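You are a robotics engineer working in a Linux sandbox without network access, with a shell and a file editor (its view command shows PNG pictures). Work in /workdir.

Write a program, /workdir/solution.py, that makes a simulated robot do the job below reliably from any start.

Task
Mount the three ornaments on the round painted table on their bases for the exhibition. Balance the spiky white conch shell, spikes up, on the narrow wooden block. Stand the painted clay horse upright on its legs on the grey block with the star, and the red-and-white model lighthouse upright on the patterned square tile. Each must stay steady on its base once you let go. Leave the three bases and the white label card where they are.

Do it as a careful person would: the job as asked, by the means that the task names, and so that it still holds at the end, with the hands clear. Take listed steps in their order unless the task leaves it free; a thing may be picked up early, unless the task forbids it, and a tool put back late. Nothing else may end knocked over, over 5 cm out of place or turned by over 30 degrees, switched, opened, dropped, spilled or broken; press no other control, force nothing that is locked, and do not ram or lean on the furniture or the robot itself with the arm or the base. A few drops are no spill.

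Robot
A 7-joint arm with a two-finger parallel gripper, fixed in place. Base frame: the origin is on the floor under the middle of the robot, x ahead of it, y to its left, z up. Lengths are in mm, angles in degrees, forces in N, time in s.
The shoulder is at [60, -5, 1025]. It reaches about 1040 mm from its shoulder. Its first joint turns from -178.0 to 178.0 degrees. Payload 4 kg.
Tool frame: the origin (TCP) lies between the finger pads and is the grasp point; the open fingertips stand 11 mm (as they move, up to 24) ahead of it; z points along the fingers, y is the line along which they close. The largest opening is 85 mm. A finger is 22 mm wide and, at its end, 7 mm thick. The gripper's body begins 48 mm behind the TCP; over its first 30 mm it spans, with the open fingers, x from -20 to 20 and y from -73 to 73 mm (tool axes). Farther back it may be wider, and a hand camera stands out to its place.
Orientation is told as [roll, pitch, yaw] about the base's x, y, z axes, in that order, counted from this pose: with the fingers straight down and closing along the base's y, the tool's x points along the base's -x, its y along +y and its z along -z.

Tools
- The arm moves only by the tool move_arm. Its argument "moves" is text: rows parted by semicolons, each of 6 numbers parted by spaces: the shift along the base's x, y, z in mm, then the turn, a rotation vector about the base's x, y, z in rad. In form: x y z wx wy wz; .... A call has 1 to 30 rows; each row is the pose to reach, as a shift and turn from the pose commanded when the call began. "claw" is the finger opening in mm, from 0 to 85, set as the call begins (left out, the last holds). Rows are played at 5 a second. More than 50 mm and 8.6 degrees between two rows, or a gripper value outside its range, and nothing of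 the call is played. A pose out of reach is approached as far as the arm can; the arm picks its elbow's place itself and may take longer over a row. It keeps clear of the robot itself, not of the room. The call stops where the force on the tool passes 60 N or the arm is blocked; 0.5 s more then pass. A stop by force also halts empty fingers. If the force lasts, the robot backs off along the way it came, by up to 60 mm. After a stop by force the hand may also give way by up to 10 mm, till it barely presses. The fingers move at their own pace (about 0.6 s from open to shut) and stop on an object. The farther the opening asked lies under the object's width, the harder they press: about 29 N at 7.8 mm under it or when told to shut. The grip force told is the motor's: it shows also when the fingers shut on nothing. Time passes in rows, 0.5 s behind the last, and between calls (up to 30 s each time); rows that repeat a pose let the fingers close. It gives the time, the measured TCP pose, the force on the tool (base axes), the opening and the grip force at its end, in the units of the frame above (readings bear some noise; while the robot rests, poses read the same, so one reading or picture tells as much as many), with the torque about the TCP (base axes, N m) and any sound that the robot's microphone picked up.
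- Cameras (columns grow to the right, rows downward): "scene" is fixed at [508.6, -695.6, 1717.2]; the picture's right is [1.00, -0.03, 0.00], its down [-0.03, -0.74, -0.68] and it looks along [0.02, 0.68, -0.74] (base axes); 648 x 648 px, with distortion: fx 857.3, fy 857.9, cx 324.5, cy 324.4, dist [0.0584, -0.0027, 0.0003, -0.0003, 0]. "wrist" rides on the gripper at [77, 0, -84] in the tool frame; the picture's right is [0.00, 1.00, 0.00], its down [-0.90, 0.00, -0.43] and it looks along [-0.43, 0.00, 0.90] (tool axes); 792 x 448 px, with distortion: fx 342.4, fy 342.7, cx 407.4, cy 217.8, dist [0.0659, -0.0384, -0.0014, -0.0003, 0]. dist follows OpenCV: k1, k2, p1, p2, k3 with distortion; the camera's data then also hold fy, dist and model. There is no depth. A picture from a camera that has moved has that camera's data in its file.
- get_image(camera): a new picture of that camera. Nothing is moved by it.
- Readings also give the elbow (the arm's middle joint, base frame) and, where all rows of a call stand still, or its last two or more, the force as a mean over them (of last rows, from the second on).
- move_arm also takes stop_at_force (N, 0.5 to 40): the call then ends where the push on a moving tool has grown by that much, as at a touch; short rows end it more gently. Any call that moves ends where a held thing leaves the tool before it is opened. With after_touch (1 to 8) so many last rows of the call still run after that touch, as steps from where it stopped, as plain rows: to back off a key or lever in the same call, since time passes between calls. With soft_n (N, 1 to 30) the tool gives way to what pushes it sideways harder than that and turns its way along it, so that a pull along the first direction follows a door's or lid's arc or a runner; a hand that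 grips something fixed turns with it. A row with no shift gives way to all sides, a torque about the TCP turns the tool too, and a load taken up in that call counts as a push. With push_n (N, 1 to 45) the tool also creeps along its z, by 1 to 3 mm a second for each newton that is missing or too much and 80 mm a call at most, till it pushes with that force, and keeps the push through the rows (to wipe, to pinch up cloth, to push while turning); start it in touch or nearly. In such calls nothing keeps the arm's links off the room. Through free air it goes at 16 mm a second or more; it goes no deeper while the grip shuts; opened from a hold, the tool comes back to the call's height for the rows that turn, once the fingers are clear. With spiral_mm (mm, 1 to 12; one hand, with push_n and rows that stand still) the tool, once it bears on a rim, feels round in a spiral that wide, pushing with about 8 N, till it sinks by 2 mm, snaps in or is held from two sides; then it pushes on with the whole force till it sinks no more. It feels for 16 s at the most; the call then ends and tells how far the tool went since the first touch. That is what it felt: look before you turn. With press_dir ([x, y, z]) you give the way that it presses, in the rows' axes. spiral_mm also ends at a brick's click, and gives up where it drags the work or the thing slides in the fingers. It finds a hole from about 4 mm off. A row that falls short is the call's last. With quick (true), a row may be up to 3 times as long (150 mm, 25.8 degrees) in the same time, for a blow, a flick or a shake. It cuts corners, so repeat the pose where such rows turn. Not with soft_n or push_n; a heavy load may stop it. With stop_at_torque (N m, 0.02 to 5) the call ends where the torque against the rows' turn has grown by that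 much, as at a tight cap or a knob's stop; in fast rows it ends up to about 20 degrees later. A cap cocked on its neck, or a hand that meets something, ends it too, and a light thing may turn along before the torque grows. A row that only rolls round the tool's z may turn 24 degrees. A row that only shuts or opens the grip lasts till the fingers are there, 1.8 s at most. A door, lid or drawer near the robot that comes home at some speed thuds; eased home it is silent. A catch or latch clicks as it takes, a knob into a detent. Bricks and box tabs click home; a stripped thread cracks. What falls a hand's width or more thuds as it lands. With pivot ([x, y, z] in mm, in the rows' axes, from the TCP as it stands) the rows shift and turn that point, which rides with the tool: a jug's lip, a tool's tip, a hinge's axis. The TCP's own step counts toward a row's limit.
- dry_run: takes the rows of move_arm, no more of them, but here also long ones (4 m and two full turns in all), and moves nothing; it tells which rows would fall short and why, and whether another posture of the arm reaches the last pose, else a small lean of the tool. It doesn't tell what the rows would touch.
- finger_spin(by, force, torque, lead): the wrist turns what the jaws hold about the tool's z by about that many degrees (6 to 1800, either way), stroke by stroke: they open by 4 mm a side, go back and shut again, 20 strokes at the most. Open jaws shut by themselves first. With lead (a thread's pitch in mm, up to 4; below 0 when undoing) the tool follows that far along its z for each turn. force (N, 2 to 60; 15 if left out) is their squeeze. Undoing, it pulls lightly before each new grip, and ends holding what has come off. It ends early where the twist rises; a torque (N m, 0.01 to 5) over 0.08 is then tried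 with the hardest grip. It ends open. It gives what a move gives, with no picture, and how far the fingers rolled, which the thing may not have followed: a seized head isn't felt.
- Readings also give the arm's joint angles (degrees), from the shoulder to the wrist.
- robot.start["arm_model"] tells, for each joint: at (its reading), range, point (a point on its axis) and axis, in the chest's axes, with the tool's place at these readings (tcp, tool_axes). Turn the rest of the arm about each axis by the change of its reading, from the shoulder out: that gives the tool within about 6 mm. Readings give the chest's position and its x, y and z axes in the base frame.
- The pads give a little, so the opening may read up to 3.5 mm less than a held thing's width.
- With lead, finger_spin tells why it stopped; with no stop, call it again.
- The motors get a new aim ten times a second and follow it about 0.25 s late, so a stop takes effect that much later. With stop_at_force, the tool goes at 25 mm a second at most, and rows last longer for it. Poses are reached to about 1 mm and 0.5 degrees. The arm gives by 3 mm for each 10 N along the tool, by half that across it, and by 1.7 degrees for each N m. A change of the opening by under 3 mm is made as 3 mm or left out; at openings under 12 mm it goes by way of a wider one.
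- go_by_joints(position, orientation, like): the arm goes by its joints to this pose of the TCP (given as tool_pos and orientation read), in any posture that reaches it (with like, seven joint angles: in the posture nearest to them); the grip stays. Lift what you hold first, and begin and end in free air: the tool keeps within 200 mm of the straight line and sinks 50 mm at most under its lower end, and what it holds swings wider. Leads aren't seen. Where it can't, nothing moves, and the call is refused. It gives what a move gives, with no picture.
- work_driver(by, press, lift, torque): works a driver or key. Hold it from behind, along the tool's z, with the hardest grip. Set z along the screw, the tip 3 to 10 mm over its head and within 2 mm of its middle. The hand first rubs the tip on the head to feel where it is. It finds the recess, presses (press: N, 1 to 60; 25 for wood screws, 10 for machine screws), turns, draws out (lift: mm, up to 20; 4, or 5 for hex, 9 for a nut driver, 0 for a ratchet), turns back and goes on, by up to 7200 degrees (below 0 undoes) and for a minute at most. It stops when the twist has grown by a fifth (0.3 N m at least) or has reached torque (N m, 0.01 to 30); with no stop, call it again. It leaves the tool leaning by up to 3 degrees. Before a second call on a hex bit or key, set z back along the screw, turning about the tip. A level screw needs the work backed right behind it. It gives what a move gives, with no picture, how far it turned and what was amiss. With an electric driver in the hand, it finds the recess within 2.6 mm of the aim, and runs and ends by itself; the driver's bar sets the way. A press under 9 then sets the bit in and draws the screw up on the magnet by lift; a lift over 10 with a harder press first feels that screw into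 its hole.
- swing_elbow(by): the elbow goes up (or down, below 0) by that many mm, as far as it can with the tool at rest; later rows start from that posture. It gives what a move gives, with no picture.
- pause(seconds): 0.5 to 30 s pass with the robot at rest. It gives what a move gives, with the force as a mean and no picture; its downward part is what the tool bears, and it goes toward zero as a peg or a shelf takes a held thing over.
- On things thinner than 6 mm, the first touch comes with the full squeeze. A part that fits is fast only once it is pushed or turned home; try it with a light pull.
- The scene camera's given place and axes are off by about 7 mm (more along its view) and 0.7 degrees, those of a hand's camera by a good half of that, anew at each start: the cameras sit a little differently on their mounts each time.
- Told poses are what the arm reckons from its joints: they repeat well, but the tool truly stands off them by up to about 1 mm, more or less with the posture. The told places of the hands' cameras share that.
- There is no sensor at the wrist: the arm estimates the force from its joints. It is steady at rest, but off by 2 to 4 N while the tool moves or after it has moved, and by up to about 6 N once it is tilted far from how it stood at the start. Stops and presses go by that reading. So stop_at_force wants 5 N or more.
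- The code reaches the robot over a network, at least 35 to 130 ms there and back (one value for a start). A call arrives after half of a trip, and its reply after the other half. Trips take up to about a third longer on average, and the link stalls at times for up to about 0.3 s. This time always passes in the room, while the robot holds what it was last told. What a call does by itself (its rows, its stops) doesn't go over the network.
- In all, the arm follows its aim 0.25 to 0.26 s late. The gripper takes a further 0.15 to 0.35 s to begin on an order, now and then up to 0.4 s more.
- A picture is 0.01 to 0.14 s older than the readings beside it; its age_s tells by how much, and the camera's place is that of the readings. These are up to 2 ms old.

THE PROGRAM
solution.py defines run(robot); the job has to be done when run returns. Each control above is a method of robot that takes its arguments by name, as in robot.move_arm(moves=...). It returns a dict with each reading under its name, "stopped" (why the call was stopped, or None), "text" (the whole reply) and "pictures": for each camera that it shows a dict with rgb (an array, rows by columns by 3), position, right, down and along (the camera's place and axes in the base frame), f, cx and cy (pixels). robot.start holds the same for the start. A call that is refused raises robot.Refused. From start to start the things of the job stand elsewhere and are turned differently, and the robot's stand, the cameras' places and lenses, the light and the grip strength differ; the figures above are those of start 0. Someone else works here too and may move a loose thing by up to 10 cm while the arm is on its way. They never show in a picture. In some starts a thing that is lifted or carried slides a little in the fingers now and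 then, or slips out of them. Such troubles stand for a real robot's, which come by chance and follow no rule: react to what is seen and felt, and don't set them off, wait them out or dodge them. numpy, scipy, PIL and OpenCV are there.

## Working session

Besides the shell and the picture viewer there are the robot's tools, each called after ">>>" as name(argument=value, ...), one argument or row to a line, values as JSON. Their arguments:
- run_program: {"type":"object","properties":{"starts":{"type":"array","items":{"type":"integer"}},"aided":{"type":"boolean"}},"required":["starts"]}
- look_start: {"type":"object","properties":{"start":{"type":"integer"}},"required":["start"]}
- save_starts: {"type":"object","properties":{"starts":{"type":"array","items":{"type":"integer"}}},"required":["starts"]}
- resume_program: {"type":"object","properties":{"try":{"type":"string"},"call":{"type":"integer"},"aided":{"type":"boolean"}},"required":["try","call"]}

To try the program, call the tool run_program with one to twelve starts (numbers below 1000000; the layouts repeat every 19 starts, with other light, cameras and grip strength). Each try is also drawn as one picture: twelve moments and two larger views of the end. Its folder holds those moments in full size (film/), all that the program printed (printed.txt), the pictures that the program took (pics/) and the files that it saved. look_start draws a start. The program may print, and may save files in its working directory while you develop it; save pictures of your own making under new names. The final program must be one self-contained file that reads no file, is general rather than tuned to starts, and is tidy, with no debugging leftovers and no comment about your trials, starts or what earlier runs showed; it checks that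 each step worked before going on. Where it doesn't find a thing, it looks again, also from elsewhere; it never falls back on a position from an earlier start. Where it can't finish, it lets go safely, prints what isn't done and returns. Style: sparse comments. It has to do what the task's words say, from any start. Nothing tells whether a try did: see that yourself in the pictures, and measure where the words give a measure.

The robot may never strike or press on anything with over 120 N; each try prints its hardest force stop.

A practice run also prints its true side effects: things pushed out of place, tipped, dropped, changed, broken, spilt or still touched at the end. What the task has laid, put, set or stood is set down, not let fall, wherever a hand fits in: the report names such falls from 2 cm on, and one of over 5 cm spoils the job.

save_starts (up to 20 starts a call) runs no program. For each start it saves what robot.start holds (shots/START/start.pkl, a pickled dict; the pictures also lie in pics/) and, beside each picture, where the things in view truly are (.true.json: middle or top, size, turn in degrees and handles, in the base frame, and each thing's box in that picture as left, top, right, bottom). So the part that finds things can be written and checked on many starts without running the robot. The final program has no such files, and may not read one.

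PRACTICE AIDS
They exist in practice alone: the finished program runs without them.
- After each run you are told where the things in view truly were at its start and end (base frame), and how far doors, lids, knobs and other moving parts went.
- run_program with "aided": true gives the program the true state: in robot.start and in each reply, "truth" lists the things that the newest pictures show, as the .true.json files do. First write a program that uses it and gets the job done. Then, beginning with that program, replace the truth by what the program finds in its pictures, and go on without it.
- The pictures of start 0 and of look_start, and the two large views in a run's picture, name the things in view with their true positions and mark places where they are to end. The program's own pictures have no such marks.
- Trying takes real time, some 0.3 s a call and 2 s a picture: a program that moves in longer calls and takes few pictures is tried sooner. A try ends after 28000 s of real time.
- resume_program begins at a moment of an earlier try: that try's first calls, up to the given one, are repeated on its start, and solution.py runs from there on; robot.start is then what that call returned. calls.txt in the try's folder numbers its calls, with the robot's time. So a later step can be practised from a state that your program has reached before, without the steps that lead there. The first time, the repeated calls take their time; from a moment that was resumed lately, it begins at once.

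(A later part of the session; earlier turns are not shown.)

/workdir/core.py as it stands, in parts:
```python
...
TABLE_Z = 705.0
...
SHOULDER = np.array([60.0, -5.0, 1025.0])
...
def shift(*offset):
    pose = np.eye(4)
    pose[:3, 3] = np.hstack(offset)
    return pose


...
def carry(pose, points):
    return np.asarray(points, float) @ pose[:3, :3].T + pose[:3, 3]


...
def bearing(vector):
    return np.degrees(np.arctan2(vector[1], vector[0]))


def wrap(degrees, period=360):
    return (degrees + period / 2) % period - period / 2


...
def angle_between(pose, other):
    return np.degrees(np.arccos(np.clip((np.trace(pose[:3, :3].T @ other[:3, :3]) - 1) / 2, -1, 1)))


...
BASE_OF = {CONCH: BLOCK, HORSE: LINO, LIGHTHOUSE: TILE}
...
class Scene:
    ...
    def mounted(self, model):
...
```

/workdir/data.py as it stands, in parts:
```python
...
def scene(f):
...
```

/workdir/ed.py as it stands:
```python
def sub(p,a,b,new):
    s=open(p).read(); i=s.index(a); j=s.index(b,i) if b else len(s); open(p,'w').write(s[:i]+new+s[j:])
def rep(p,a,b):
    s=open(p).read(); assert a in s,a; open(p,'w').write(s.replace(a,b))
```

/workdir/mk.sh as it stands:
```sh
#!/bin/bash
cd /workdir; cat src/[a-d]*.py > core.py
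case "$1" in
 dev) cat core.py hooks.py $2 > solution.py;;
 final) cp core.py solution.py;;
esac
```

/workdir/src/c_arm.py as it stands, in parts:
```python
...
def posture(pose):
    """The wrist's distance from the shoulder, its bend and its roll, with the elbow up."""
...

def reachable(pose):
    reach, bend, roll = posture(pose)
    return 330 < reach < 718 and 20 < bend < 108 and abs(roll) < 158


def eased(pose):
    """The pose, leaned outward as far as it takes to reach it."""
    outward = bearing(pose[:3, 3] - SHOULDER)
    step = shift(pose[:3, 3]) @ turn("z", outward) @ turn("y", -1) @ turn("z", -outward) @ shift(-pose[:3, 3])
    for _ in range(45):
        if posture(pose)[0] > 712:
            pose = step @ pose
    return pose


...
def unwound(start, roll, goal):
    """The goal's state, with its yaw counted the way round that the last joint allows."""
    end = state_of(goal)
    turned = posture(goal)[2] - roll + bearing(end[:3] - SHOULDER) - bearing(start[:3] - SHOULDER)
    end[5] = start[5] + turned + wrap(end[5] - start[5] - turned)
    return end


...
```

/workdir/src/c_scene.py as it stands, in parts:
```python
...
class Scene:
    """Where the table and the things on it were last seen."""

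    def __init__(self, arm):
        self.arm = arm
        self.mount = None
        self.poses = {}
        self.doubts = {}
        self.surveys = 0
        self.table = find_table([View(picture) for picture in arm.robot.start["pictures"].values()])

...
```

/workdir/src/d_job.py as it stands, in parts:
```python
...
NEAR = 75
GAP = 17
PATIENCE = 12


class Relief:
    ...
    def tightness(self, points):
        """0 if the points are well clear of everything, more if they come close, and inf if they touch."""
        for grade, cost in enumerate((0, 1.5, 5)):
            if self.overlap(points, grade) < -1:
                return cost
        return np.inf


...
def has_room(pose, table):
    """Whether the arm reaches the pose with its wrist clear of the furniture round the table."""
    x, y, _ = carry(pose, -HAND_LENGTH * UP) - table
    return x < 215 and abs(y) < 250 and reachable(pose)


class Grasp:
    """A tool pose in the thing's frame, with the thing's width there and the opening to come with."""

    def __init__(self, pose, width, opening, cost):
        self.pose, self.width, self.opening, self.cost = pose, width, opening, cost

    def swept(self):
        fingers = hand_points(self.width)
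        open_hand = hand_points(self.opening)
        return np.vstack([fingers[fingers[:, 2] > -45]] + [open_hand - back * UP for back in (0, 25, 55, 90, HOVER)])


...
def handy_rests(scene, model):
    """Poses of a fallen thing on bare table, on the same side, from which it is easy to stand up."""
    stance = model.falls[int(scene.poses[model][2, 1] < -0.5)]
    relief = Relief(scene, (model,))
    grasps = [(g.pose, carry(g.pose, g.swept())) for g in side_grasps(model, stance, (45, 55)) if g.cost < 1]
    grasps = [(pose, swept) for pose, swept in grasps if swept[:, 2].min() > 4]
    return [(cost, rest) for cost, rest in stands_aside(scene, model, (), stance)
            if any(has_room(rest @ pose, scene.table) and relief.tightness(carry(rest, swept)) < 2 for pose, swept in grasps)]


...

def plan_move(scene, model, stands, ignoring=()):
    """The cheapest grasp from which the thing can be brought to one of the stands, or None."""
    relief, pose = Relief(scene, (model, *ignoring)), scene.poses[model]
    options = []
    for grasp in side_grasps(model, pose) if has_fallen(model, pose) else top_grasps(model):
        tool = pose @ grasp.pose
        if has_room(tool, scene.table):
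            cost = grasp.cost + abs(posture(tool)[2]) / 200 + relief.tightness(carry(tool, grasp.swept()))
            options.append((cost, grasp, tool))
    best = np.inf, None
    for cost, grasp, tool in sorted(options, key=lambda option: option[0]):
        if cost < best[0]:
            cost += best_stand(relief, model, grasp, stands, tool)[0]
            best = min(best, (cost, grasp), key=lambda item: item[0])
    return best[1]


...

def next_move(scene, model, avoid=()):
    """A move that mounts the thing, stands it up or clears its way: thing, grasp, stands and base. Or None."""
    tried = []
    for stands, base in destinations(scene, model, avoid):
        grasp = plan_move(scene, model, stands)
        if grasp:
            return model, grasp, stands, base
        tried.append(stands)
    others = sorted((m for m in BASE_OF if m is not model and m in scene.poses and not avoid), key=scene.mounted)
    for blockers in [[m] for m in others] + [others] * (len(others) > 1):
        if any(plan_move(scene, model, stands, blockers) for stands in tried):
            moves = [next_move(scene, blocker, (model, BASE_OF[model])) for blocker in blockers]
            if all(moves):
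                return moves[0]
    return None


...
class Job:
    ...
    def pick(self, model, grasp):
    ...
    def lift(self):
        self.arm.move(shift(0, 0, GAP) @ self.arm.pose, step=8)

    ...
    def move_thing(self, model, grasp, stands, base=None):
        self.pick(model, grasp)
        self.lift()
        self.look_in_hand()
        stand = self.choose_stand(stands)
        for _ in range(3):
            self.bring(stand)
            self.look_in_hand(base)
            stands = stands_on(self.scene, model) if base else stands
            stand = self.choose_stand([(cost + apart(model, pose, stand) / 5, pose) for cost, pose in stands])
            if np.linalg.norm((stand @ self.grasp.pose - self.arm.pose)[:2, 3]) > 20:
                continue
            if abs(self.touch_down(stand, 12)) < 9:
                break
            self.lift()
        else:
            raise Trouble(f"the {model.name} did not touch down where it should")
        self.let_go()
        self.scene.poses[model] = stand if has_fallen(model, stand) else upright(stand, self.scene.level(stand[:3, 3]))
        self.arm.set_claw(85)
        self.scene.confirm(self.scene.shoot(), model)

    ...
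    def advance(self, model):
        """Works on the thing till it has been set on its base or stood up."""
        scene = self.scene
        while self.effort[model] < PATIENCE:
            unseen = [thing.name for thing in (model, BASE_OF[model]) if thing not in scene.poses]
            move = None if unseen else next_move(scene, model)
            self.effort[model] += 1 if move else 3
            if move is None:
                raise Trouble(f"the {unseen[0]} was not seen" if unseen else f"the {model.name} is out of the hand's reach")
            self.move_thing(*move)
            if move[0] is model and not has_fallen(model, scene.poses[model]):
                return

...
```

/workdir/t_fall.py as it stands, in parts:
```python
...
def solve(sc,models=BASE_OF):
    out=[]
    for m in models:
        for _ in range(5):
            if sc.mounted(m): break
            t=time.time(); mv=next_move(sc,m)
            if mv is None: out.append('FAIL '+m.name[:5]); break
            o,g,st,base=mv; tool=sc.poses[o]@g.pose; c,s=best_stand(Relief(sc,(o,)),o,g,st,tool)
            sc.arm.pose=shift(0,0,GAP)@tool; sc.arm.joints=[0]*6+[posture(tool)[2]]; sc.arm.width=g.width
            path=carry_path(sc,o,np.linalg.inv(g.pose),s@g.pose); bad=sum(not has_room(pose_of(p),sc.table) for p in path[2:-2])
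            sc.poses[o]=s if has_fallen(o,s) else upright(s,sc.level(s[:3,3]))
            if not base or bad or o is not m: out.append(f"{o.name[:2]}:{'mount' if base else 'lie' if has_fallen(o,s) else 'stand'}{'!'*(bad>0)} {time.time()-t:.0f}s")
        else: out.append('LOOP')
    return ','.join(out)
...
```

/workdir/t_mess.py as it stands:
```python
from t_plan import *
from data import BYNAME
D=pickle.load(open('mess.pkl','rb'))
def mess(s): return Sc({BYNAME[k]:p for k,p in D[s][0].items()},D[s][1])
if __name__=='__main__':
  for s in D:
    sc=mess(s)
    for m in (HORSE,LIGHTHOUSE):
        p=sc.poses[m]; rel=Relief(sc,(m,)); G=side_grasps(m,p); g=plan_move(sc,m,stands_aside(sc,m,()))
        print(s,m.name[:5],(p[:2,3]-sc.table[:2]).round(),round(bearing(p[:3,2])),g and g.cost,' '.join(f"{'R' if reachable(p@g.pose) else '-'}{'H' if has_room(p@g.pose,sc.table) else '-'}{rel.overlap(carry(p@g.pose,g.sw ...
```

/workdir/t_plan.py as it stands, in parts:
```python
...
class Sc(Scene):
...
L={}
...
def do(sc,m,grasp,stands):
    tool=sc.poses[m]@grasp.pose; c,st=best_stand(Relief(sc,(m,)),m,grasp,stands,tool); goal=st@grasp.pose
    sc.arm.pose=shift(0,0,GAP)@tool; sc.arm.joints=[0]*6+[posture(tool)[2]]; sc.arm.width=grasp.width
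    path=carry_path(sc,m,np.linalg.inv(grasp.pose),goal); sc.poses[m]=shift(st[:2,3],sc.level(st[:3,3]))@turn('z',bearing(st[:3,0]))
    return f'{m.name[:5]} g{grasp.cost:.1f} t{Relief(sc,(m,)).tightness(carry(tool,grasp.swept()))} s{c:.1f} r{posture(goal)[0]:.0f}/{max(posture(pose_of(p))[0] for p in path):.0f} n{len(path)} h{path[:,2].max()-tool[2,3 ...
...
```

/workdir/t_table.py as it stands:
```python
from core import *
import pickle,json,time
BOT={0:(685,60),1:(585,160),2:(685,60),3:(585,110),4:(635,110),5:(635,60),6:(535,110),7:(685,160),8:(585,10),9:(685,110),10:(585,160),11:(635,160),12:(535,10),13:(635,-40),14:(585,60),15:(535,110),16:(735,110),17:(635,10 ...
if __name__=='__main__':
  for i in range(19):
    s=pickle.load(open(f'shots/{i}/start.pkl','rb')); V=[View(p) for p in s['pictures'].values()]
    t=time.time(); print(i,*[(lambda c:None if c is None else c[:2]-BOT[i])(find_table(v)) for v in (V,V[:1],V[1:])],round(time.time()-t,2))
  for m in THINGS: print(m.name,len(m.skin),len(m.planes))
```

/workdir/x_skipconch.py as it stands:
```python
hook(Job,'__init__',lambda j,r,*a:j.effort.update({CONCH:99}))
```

```bash
cd /workdir && python3 - <<'E'
from ed import *
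p='src/c_arm.py'
sub(p,'def reachable','def eased','''def reachable(pose, spare=0):
    reach, bend, roll = posture(pose)
    return 330 < reach < 718 + 2.5 * spare and 20 < bend < 108 + spare and abs(roll) < 158 + spare


''')
sub(p,'    turned = posture(goal)[2]','    return end','''    direct = wrap(end[5] - start[5])
    turned = posture(goal)[2] - roll + bearing(end[:3] - SHOULDER) - bearing(start[:3] - SHOULDER)
    end[5] = start[5] + (direct if abs(direct) < 20 else turned + wrap(direct - turned))
''')
p='src/d_job.py'
rep(p,'''class Grasp:''','''def can_approach(pose, table):
    return has_room(pose, table) and reachable(pose @ shift(0, 0, -NEAR), 5)


class Grasp:''')
rep(p,'''            if any(has_room(rest @ pose, scene.table) and relief.tightness(carry(rest, swept)) < 2 for pose, swept in grasps)]''',
'''            if any(can_approach(rest @ pose, scene.table) and relief.tightness(carry(rest, swept)) < 2
                   for pose, swept in grasps)]''')
rep(p,'''        if has_room(tool, scene.table):
            cost = grasp.cost + abs(posture(tool)[2]) / 200 + relief.tightness(carry(tool, grasp.swept()))
            options.append((cost, grasp, tool))''','''        if can_approach(tool, scene.table):
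            misses = sum(np.linalg.norm((tool - miss)[:3, 3]) + angle_between(tool, miss) < 7 for miss in scene.misses)
            cost = grasp.cost + abs(posture(tool)[2]) / 200 + relief.tightness(carry(tool, grasp.swept()))
            options.append((cost + 3 * misses * (misses - 1), grasp, tool))''')
rep(p,'''        self.pick(model, grasp)
        self.lift()''','''        self.scene.misses.append(self.scene.poses[model] @ grasp.pose)
        self.pick(model, grasp)
        self.scene.misses.pop()
        self.lift()''')
p='src/c_scene.py'
rep(p,'''    """Where the table and the things on it were last seen."""''','''    """Where the table and the things on it were last seen, and the tool poses at which grasps have missed."""''')
rep(p,'''        self.doubts = {}
''','''        self.doubts = {}
        self.misses = []
''')
E
cat t_plan.py | head -50
```

```text
from data import *
from t_table import BOT
import sys
class FakeArm: pass
class Sc(Scene):
    def __init__(s,poses,table): s.poses=dict(poses); s.table=table; s.arm=FakeArm()
L={}
for f in FILES:
    S=pickle.load(open(f,'rb')); P={}
    for x in S[::-1]: P.update(true_poses(x['truth']))
    L[int(f.split('start')[1].split('/')[0])%19]=P
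def do(sc,m,grasp,stands):
    tool=sc.poses[m]@grasp.pose; c,st=best_stand(Relief(sc,(m,)),m,grasp,stands,tool); goal=st@grasp.pose
    sc.arm.pose=shift(0,0,GAP)@tool; sc.arm.joints=[0]*6+[posture(tool)[2]]; sc.arm.width=grasp.width
    path=carry_path(sc,m,np.linalg.inv(grasp.pose),goal); sc.poses[m]=shift(st[:2,3],sc.level(st[:3,3]))@turn('z',bearing(st[:3,0]))
    return f'{m.name[:5]} g{grasp.cost:.1f} t{Relief(sc,(m,)).tightness(carry(tool,grasp.swept()))} s{c:.1f} r{posture(goal)[0]:.0f}/{max(posture(pose_of(p))[0] for p in path):.0f} n{len(path)} h{path[:,2].max()-tool[2,3]:.0f}'
if __name__=='__main__':
  for k in sorted(L):
    sc=Sc(L[k],np.r_[BOT[k],TABLE_Z]); out=[]; t=time.time()
    for m in BASE_OF:
      for _ in range(3):
        st=stands_on(sc,m); g=plan_move(sc,m,st)
        if g: out.append(do(sc,m,g,st)); break
        loose=[o for o in BASE_OF if o is not m and not sc.mounted(o)]
        for o in sorted(loose,key=lambda o:plan_move(sc,m,st,(o,)) is None):
            a=stands_aside(sc,o,(m,BASE_OF[m])); g=plan_move(sc,o,a)
            if g: out.append('PARK '+do(sc,o,g,a)); break
        else: out.append('FAIL '+m.name); break
    print(k,' | '.join(out),all(map(sc.mounted,BASE_OF)),round(time.time()-t))
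```

```bash
cd /workdir && sed -i 's/s.table=table; s.arm=FakeArm()/s.table=table; s.arm=FakeArm(); s.misses=[]/' t_plan.py && ./mk.sh dev x_skipconch.py; export OMP_NUM_THREADS=1 OPENBLAS_NUM_THREADS=1; python3 t_plan.py; time python3 t_fall.py | grep -E "FAIL|LOOP"
```

```text
0 conch g0.0 t0 s1.9 r695/697 n18 h42 | clay  g0.0 t0 s0.6 r575/609 n22 h34 | light g1.0 t0 s0.0 r661/663 n27 h25 True 2
1 conch g1.8 t5 s0.0 r623/625 n15 h41 | clay  g0.5 t0 s0.1 r547/549 n16 h34 | light g0.0 t0 s0.0 r641/643 n21 h25 True 2
2 conch g0.0 t0 s1.3 r716/717 n15 h41 | clay  g0.0 t0 s0.4 r701/702 n22 h34 | light g0.0 t0 s0.1 r702/704 n18 h25 True 1
3 conch g0.0 t0 s0.0 r614/616 n15 h41 | clay  g0.5 t0 s0.4 r583/585 n16 h34 | light g0.0 t0 s0.1 r617/620 n13 h25 True 2
4 conch g0.0 t0 s0.0 r664/666 n15 h41 | clay  g0.5 t0 s0.4 r575/577 n14 h34 | light g0.0 t0 s0.0 r662/665 n17 h25 True 1
5 conch g0.0 t0 s1.6 r714/716 n21 h41 | clay  g0.5 t0 s0.7 r567/569 n17 h34 | light g0.0 t0 s0.0 r663/666 n19 h25 True 2
6 conch g1.8 t1.5 s0.0 r557/560 n16 h41 | clay  g0.5 t0 s0.5 r543/545 n13 h34 | light g0.0 t0 s0.0 r549/552 n18 h25 True 1
7 conch g1.8 t1.5 s0.8 r708/710 n20 h41 | clay  g0.0 t0 s1.8 r714/716 n15 h34 | light g1.0 t0 s0.0 r695/697 n17 h25 True 1
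8 conch g0.0 t0 s0.1 r672/674 n19 h41 | clay  g0.0 t0 s0.6 r452/490 n16 h34 | light g0.0 t0 s0.1 r609/612 n25 h25 True 1
9 conch g0.0 t0 s1.1 r714/715 n15 h41 | clay  g0.0 t0 s0.5 r590/598 n13 h34 | light g2.0 t0 s0.5 r693/695 n42 h41 True 2
10 conch g0.0 t0 s0.0 r602/604 n13 h41 | clay  g0.0 t0 s0.8 r627/629 n17 h34 | light g0.0 t0 s0.0 r672/674 n15 h25 True 1
11 conch g0.0 t0 s1.4 r685/687 n15 h42 | clay  g2.5 t0 s0.8 r563/711 n20 h34 | light g0.0 t0 s0.1 r689/691 n11 h25 True 1
12 conch g0.0 t0 s0.1 r637/640 n20 h41 | clay  g0.0 t0 s0.1 r466/495 n17 h34 | light g0.0 t0 s0.0 r574/577 n19 h25 True 1
13 conch g49.8 t5 s1.6 r545/637 n33 h80 | clay  g0.5 t0 s0.1 r633/635 n21 h34 | light g0.0 t0 s0.0 r673/676 n23 h25 True 2
14 conch g0.0 t0 s0.1 r695/697 n21 h41 | clay  g2.0 t1.5 s0.6 r621/623 n18 h34 | light g0.0 t0 s0.0 r629/632 n16 h25 True 1
15 conch g0.0 t0 s0.4 r616/618 n20 h41 | clay  g4.4 t5 s0.1 r554/555 n17 h53 | light g0.0 t0 s0.0 r647/650 n20 h25 True 1
16 conch g1.8 t5 s7.5 r712/713 n24 h47 | clay  g2.0 t0 s0.4 r675/677 n20 h34 | light g1.0 t0 s0.0 r690/693 n14 h25 True 1
17 conch g0.0 t0 s0.2 r663/665 n16 h41 | clay  g0.5 t0 s0.4 r622/624 n21 h34 | light g0.0 t0 s0.0 r682/684 n18 h25 True 1
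18 conch g0.0 t0 s4.7 r704/705 n23 h45 | clay  g0.5 t0 s0.1 r642/644 n17 h34 | light g0.0 t0 s0.1 r698/700 n15 h25 True 1
mess3 FAIL conch,cl:stand 1s,FAIL clay ,li:stand 1s
mess8 FAIL conch,cl:stand 1s,li:stand 1s
mess10 FAIL conch,cl:lie 1s,cl:stand 2s,FAIL clay ,li:lie 2s,li:stand! 2s
mess12 FAIL conch,cl:stand 1s,li:stand! 1s
mess17 FAIL conch,li:stand 3s,cl:stand 2s
real	2m31.453s
user	4m53.622s
sys	0m0.210s
```

```bash
cd /workdir && python3 - <<'E'
from ed import *
p='src/d_job.py'
rep(p,'''def plan_move(scene, model, stands, ignoring=()):
    """The cheapest grasp from which the thing can be brought to one of the stands, or None."""''','''def plan_move(scene, model, stands, limit, ignoring=()):
    """The best grasp, costing less than the limit, from which the thing gets to one of the stands. Or None."""''')
rep(p,'''        if can_approach(tool, scene.table):
            misses''','''        if grasp.cost < limit and can_approach(tool, scene.table):
            misses''')
rep(p,'def next_move(scene, model, avoid=()):','def next_move(scene, model, limit, avoid=()):')
rep(p,'grasp = plan_move(scene, model, stands)','grasp = plan_move(scene, model, stands, limit)')
rep(p,'plan_move(scene, model, stands, blockers)','plan_move(scene, model, stands, limit, blockers)')
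rep(p,'next_move(scene, blocker, (model, BASE_OF[model]))','next_move(scene, blocker, limit, (model, BASE_OF[model]))')
rep(p,'move = None if unseen else next_move(scene, model)','move = None if unseen else next_move(scene, model, AWKWARD) or next_move(scene, model, np.inf)')
rep(p,'PATIENCE = 12\n','AWKWARD = 12\nPATIENCE = 12\n')
E
sed -i 's/mv=next_move(sc,m)/mv=next_move(sc,m,AWKWARD) or next_move(sc,m,np.inf)/' t_fall.py
cat > t_plan2.py <<'E'
from t_plan import *
for k in sorted(L):
    sc=Sc(L[k],np.r_[BOT[k],TABLE_Z]); out=[]; t=time.time()
    for m in BASE_OF:
        for _ in range(4):
            if sc.mounted(m): break
            mv=next_move(sc,m,AWKWARD) or next_move(sc,m,np.inf)
            out.append(('' if mv[3] else 'PARK ')+do(sc,*mv[:3]))
    print(k,' | '.join(out),all(map(sc.mounted,BASE_OF)),round(time.time()-t))
E
./mk.sh dev; export OMP_NUM_THREADS=1 OPENBLAS_NUM_THREADS=1; python3 t_plan2.py | grep -E "PARK|False| t5"
```

```text
1 conch g1.8 t5 s0.0 r623/625 n15 h41 | clay  g0.5 t0 s0.1 r547/549 n16 h34 | light g0.0 t0 s0.0 r641/643 n21 h25 True 1
13 PARK light g0.0 t0 s1.6 r483/492 n8 h17 | conch g0.0 t0 s0.0 r682/684 n15 h41 | clay  g0.5 t0 s0.1 r633/635 n21 h34 | light g0.0 t0 s0.1 r673/676 n17 h25 True 2
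15 conch g0.0 t0 s0.4 r616/618 n20 h41 | clay  g4.4 t5 s0.1 r554/555 n17 h53 | light g0.0 t0 s0.0 r647/650 n20 h25 True 1
16 conch g1.8 t5 s7.5 r712/713 n24 h47 | clay  g2.0 t0 s0.4 r675/677 n20 h34 | light g1.0 t0 s0.0 r690/693 n14 h25 True 1
```

>>> run_program(
  starts=[100,101,102,103,104,105,106,107,108,109,110,111],
  aided=true,
)

```text
start 100: the program ran to its end; ended at 132 s after 73 calls; force stops 0; side effects: none; picture: runs/019_start100/film.png
truly, at the start (base frame, mm): clay horse middle [532.0, 177.0, 760.0], turned 58.0 degrees; lino block middle [626.0, 46.0, 713.0], turned 60.0 degrees; small model lighthouse middle [500.0, 55.0, 772.0], turned -112.0 degrees; painted tile middle [672.0, 232.0, 709.0], turned 7.0 degrees; conch shell middle [535.0, -60.0, 757.0], turned 180.0 degrees; wooden plaque middle [771.0, -4.0, 717.0], turned -126.0 degrees
truly, at the end (base frame, mm): clay horse middle [635.0, 40.0, 776.0], turned -30.0 degrees; lino block middle [626.0, 46.0, 713.0], turned 60.0 degrees; small model lighthouse middle [672.0, 232.0, 780.0], turned -101.0 degrees; painted tile middle [672.0, 232.0, 709.0], turned 7.0 degrees; conch shell middle [771.0, -5.0, 781.0], turned 145.0 degrees; wooden plaque middle [771.0, -4.0, 717.0], turned -126.0 degrees; exhibit label middle [790.0, 120.0, 724.0], turned -110.0 degrees
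All three ornaments stand on their bases.

start 101: the program ran to its end; ended at 240 s after 127 calls; force stops 0; side effects: none; picture: runs/019_start101/film.png
truly, at the start (base frame, mm): clay horse middle [441.0, 230.0, 760.0], turned 81.0 degrees; lino block middle [584.0, 147.0, 713.0], turned 104.0 degrees; small model lighthouse middle [460.0, 89.0, 772.0], turned -167.0 degrees; painted tile middle [528.0, 266.0, 709.0], turned 78.0 degrees; conch shell middle [435.0, -10.0, 757.0], turned 180.0 degrees; wooden plaque middle [620.0, -10.0, 717.0], turned -90.0 degrees; decorated bottle middle [380.0, 620.0, 1087.0], turned -140.0 degrees
truly, at the end (base frame, mm): clay horse middle [598.0, 149.0, 776.0], turned 15.0 degrees; lino block middle [588.0, 145.0, 713.0], turned 105.0 degrees; small model lighthouse middle [527.0, 266.0, 780.0], turned -151.0 degrees; painted tile middle [528.0, 267.0, 709.0], turned 78.0 degrees; conch shell middle [619.0, -10.0, 781.0], turned -180.0 degrees; wooden plaque middle [620.0, -10.0, 717.0], turned -90.0 degrees; exhibit label middle [690.0, 170.0, 724.0], turned -110.0 degrees
Looking again: the ornament slipped out of the fingers.
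All three ornaments stand on their bases.

start 102: the program ran to its end; ended at 140 s after 73 calls; force stops 0; side effects: none; picture: runs/019_start102/film.png
truly, at the start (base frame, mm): clay horse middle [605.0, 278.0, 760.0], turned 174.0 degrees; lino block middle [754.0, 150.0, 713.0], turned -167.0 degrees; small model lighthouse middle [559.0, 187.0, 772.0], turned 178.0 degrees; painted tile middle [726.0, 319.0, 709.0], turned 120.0 degrees; conch shell middle [527.0, 88.0, 757.0], turned 174.0 degrees; wooden plaque middle [770.0, 40.0, 717.0], turned -90.0 degrees
truly, at the end (base frame, mm): clay horse middle [751.0, 161.0, 776.0], turned 104.0 degrees; lino block middle [754.0, 150.0, 713.0], turned -167.0 degrees; small model lighthouse middle [726.0, 320.0, 780.0], turned -172.0 degrees; painted tile middle [726.0, 319.0, 709.0], turned 120.0 degrees; conch shell middle [770.0, 39.0, 781.0], turned -180.0 degrees; wooden plaque middle [770.0, 40.0, 717.0], turned -90.0 degrees; exhibit label middle [840.0, 220.0, 724.0], turned -110.0 degrees
All three ornaments stand on their bases.

start 103: the program ran to its end; ended at 134 s after 72 calls; force stops 0; side effects: none; picture: runs/019_start103/film.png
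truly, at the start (base frame, mm): clay horse middle [504.0, 156.0, 760.0], turned 150.0 degrees; lino block middle [509.0, 7.0, 713.0], turned 165.0 degrees; small model lighthouse middle [410.0, -13.0, 772.0], turned -92.0 degrees; painted tile middle [632.0, 182.0, 709.0], turned -156.0 degrees; conch shell middle [485.0, -110.0, 757.0], turned 180.0 degrees; wooden plaque middle [725.0, -75.0, 717.0], turned 106.0 degrees
truly, at the end (base frame, mm): clay horse middle [512.0, 21.0, 776.0], turned 75.0 degrees; lino block middle [509.0, 7.0, 713.0], turned 165.0 degrees; small model lighthouse middle [631.0, 183.0, 780.0], turned -67.0 degrees; painted tile middle [632.0, 182.0, 709.0], turned -156.0 degrees; conch shell middle [726.0, -77.0, 781.0], turned -164.0 degrees; wooden plaque middle [725.0, -75.0, 717.0], turned 106.0 degrees; exhibit label middle [740.0, 70.0, 724.0], turned -110.0 degrees
All three ornaments stand on their bases.

start 104: the program ran to its end; ended at 136 s after 73 calls; force stops 0; side effects: none; picture: runs/019_start104/film.png
truly, at the start (base frame, mm): clay horse middle [577.0, 250.0, 760.0], turned 180.0 degrees; lino block middle [624.0, 149.0, 713.0], turned -154.0 degrees; small model lighthouse middle [520.0, 130.0, 772.0], turned 180.0 degrees; painted tile middle [776.0, 289.0, 709.0], turned 115.0 degrees; conch shell middle [597.0, 23.0, 757.0], turned -179.0 degrees; wooden plaque middle [770.0, -10.0, 717.0], turned -90.0 degrees
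truly, at the end (base frame, mm): clay horse middle [619.0, 161.0, 776.0], turned 116.0 degrees; lino block middle [624.0, 149.0, 713.0], turned -154.0 degrees; small model lighthouse middle [777.0, 290.0, 780.0], turned 178.0 degrees; painted tile middle [776.0, 289.0, 709.0], turned 115.0 degrees; conch shell middle [770.0, -11.0, 781.0], turned -180.0 degrees; wooden plaque middle [770.0, -1.0, 717.0], turned -87.0 degrees; exhibit label middle [840.0, 170.0, 724.0], turned -110.0 degrees
Looking again: the lighthouse is not where it was.
All three ornaments stand on their bases.

start 105: the program ran to its end; ended at 131 s after 70 calls; force stops 0; side effects: none; picture: runs/019_start105/film.png
truly, at the start (base frame, mm): clay horse middle [513.0, 290.0, 760.0], turned -48.0 degrees; lino block middle [640.0, 205.0, 713.0], turned 127.0 degrees; small model lighthouse middle [514.0, 194.0, 772.0], turned 7.0 degrees; painted tile middle [640.0, 320.0, 709.0], turned 180.0 degrees; conch shell middle [484.0, 71.0, 757.0], turned 175.0 degrees; wooden plaque middle [651.0, 86.0, 717.0], turned -95.0 degrees
truly, at the end (base frame, mm): clay horse middle [632.0, 197.0, 776.0], turned -142.0 degrees; lino block middle [640.0, 205.0, 713.0], turned 127.0 degrees; small model lighthouse middle [641.0, 317.0, 780.0], turned 13.0 degrees; painted tile middle [640.0, 320.0, 709.0], turned 180.0 degrees; conch shell middle [652.0, 85.0, 781.0], turned 175.0 degrees; wooden plaque middle [651.0, 86.0, 717.0], turned -95.0 degrees; exhibit label middle [740.0, 220.0, 724.0], turned -110.0 degrees
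All three ornaments stand on their bases.

start 106: the program ran to its end; ended at 158 s after 86 calls; force stops 0; side effects: none; picture: runs/019_start106/film.png
truly, at the start (base frame, mm): clay horse middle [733.0, 339.0, 760.0], turned 98.0 degrees; lino block middle [582.0, 210.0, 713.0], turned 113.0 degrees; small model lighthouse middle [524.0, 312.0, 772.0], turned 12.0 degrees; painted tile middle [650.0, 337.0, 709.0], turned -179.0 degrees; conch shell middle [595.0, 61.0, 757.0], turned -2.0 degrees; wooden plaque middle [786.0, 96.0, 717.0], turned -83.0 degrees
truly, at the end (base frame, mm): clay horse middle [593.0, 211.0, 776.0], turned 22.0 degrees; lino block middle [582.0, 210.0, 713.0], turned 113.0 degrees; small model lighthouse middle [649.0, 335.0, 780.0], turned 14.0 degrees; painted tile middle [650.0, 337.0, 709.0], turned -179.0 degrees; conch shell middle [780.0, 95.0, 781.0], turned 6.0 degrees; wooden plaque middle [786.0, 96.0, 717.0], turned -83.0 degrees; exhibit label middle [790.0, 220.0, 724.0], turned -110.0 degrees; near radiator valve middle [925.0, 364.0, 1036.0], turned to 0.0 degrees (shut 0.0, open 180.0)
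truly, parts that move: near radiator valve turns from 0 (shut) to 180 (open) degrees: 0 at the start, 0 to 0 on the way, 0 at the end
Looking again: the conch shell is not where it was.
All three ornaments stand on their bases.

start 107: the program ran to its end; ended at 133 s after 72 calls; force stops 0; side effects: none; picture: runs/019_start107/film.png
truly, at the start (base frame, mm): clay horse middle [467.0, 183.0, 760.0], turned -96.0 degrees; lino block middle [516.0, 7.0, 713.0], turned 136.0 degrees; small model lighthouse middle [395.0, 29.0, 772.0], turned -153.0 degrees; painted tile middle [604.0, 151.0, 709.0], turned 177.0 degrees; conch shell middle [435.0, -110.0, 757.0], turned 180.0 degrees; wooden plaque middle [689.0, -81.0, 717.0], turned -69.0 degrees; exhibit label middle [690.0, 70.0, 724.0], turned -110.0 degrees
truly, at the end (base frame, mm): clay horse middle [507.0, -2.0, 776.0], turned -134.0 degrees; lino block middle [516.0, 7.0, 713.0], turned 136.0 degrees; small model lighthouse middle [603.0, 152.0, 780.0], turned -143.0 degrees; painted tile middle [604.0, 151.0, 709.0], turned 177.0 degrees; conch shell middle [689.0, -81.0, 781.0], turned -158.0 degrees; wooden plaque middle [689.0, -81.0, 717.0], turned -69.0 degrees; exhibit label middle [690.0, 70.0, 724.0], turned -110.0 degrees; near radiator valve middle [825.0, 214.0, 1036.0], turned to 0.0 degrees (shut 0.0, open 180.0); decorated bottle middle [380.0, 520.0, 1087.0], turned -140.0 degrees
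truly, parts that move: near radiator valve turns from 0 (shut) to 180 (open) degrees: 0 at the start, 0 to 0 on the way, 0 at the end
All three ornaments stand on their bases.

start 108: the program ran to its end; ended at 157 s after 89 calls; force stops 0; side effects: none; picture: runs/019_start108/film.png
truly, at the start (base frame, mm): clay horse middle [483.0, 101.0, 760.0], turned 19.0 degrees; lino block middle [696.0, -19.0, 713.0], turned -73.0 degrees; small model lighthouse middle [524.0, -77.0, 772.0], turned -5.0 degrees; painted tile middle [712.0, 134.0, 709.0], turned -108.0 degrees; conch shell middle [535.0, -160.0, 757.0], turned 180.0 degrees; wooden plaque middle [720.0, -160.0, 717.0], turned -90.0 degrees
truly, at the end (base frame, mm): clay horse middle [708.0, -16.0, 776.0], turned 17.0 degrees; lino block middle [696.0, -19.0, 713.0], turned -73.0 degrees; small model lighthouse middle [710.0, 133.0, 780.0], turned 18.0 degrees; painted tile middle [712.0, 134.0, 709.0], turned -107.0 degrees; conch shell middle [720.0, -162.0, 781.0], turned -180.0 degrees; wooden plaque middle [720.0, -160.0, 717.0], turned -90.0 degrees; exhibit label middle [790.0, 20.0, 724.0], turned -110.0 degrees; near radiator valve middle [925.0, 164.0, 1036.0], turned to 0.0 degrees (shut 0.0, open 180.0)
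truly, parts that move: near radiator valve turns from 0 (shut) to 180 (open) degrees: 0 at the start, 0 to 0 on the way, 0 at the end
All three ornaments stand on their bases.

start 109: the program ran to its end; ended at 220 s after 115 calls; force stops 0; side effects: none; picture: runs/019_start109/film.png
truly, at the start (base frame, mm): clay horse middle [503.0, 181.0, 760.0], turned 145.0 degrees; lino block middle [640.0, 90.0, 713.0], turned -32.0 degrees; small model lighthouse middle [485.0, 88.0, 772.0], turned 80.0 degrees; painted tile middle [640.0, 220.0, 709.0], turned 180.0 degrees; conch shell middle [488.0, -23.0, 757.0], turned 166.0 degrees; wooden plaque middle [751.0, -22.0, 717.0], turned -95.0 degrees
truly, at the end (base frame, mm): clay horse middle [647.0, 101.0, 776.0], turned 58.0 degrees; lino block middle [640.0, 90.0, 713.0], turned -32.0 degrees; small model lighthouse middle [639.0, 220.0, 780.0], turned 90.0 degrees; painted tile middle [640.0, 220.0, 709.0], turned 180.0 degrees; conch shell middle [750.0, -21.0, 781.0], turned 175.0 degrees; wooden plaque middle [751.0, -22.0, 717.0], turned -95.0 degrees; exhibit label middle [740.0, 120.0, 724.0], turned -110.0 degrees; decorated bottle middle [430.0, 570.0, 1087.0], turned -140.0 degrees
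Looking again: the ornament slipped out of the fingers.
Looking again: the ornament slipped out of the fingers.
All three ornaments stand on their bases.

start 110: the program ran to its end; ended at 165 s after 89 calls; force stops 0; side effects: none; picture: runs/019_start110/film.png
truly, at the start (base frame, mm): clay horse middle [364.0, 96.0, 760.0], turned 115.0 degrees; lino block middle [461.0, 231.0, 713.0], turned -100.0 degrees; small model lighthouse middle [454.0, 111.0, 772.0], turned -70.0 degrees; painted tile middle [631.0, 284.0, 709.0], turned 155.0 degrees; conch shell middle [435.0, -10.0, 757.0], turned 180.0 degrees; wooden plaque middle [671.0, 31.0, 717.0], turned -126.0 degrees; exhibit label middle [690.0, 170.0, 724.0], turned -110.0 degrees; near radiator valve middle [825.0, 314.0, 1036.0], turned to 0.0 degrees (shut 0.0, open 180.0); painted round table middle [535.0, 110.0, 352.0], turned 180.0 degrees
truly, at the end (base frame, mm): clay horse middle [448.0, 232.0, 776.0], turned 170.0 degrees; lino block middle [461.0, 231.0, 713.0], turned -100.0 degrees; small model lighthouse middle [631.0, 283.0, 780.0], turned -55.0 degrees; painted tile middle [631.0, 284.0, 709.0], turned 155.0 degrees; conch shell middle [671.0, 30.0, 781.0], turned 145.0 degrees; wooden plaque middle [671.0, 31.0, 717.0], turned -126.0 degrees; exhibit label middle [690.0, 170.0, 724.0], turned -110.0 degrees; near radiator valve middle [825.0, 314.0, 1036.0], turned to 0.0 degrees (shut 0.0, open 180.0); decorated bottle middle [380.0, 620.0, 1087.0], turned -140.0 degrees
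truly, parts that move: near radiator valve turns from 0 (shut) to 180 (open) degrees: 0 at the start, 0 to 0 on the way, 0 at the end
All three ornaments stand on their bases.

start 111: the program ran to its end; ended at 232 s after 118 calls; force stops 0; side effects: none; picture: runs/019_start111/film.png
truly, at the start (base frame, mm): clay horse middle [580.0, 172.0, 760.0], turned -98.0 degrees; lino block middle [772.0, 71.0, 713.0], turned 10.0 degrees; small model lighthouse middle [664.0, 79.0, 772.0], turned 10.0 degrees; painted tile middle [764.0, 212.0, 709.0], turned 97.0 degrees; conch shell middle [635.0, -10.0, 757.0], turned 180.0 degrees; wooden plaque middle [897.0, 43.0, 717.0], turned -42.0 degrees
truly, at the end (base frame, mm): clay horse middle [780.0, 26.0, 776.0], turned -80.0 degrees; lino block middle [787.0, 39.0, 713.0], turned 10.0 degrees; small model lighthouse middle [765.0, 213.0, 780.0], turned 21.0 degrees; painted tile middle [764.0, 212.0, 709.0], turned 97.0 degrees; conch shell middle [894.0, 40.0, 781.0], turned -152.0 degrees; wooden plaque middle [897.0, 43.0, 717.0], turned -42.0 degrees; exhibit label middle [890.0, 170.0, 724.0], turned -110.0 degrees
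Looking again: the conch shell is not where it was.
Looking again: the grey block is not where it was.
All three ornaments stand on their bases.
```

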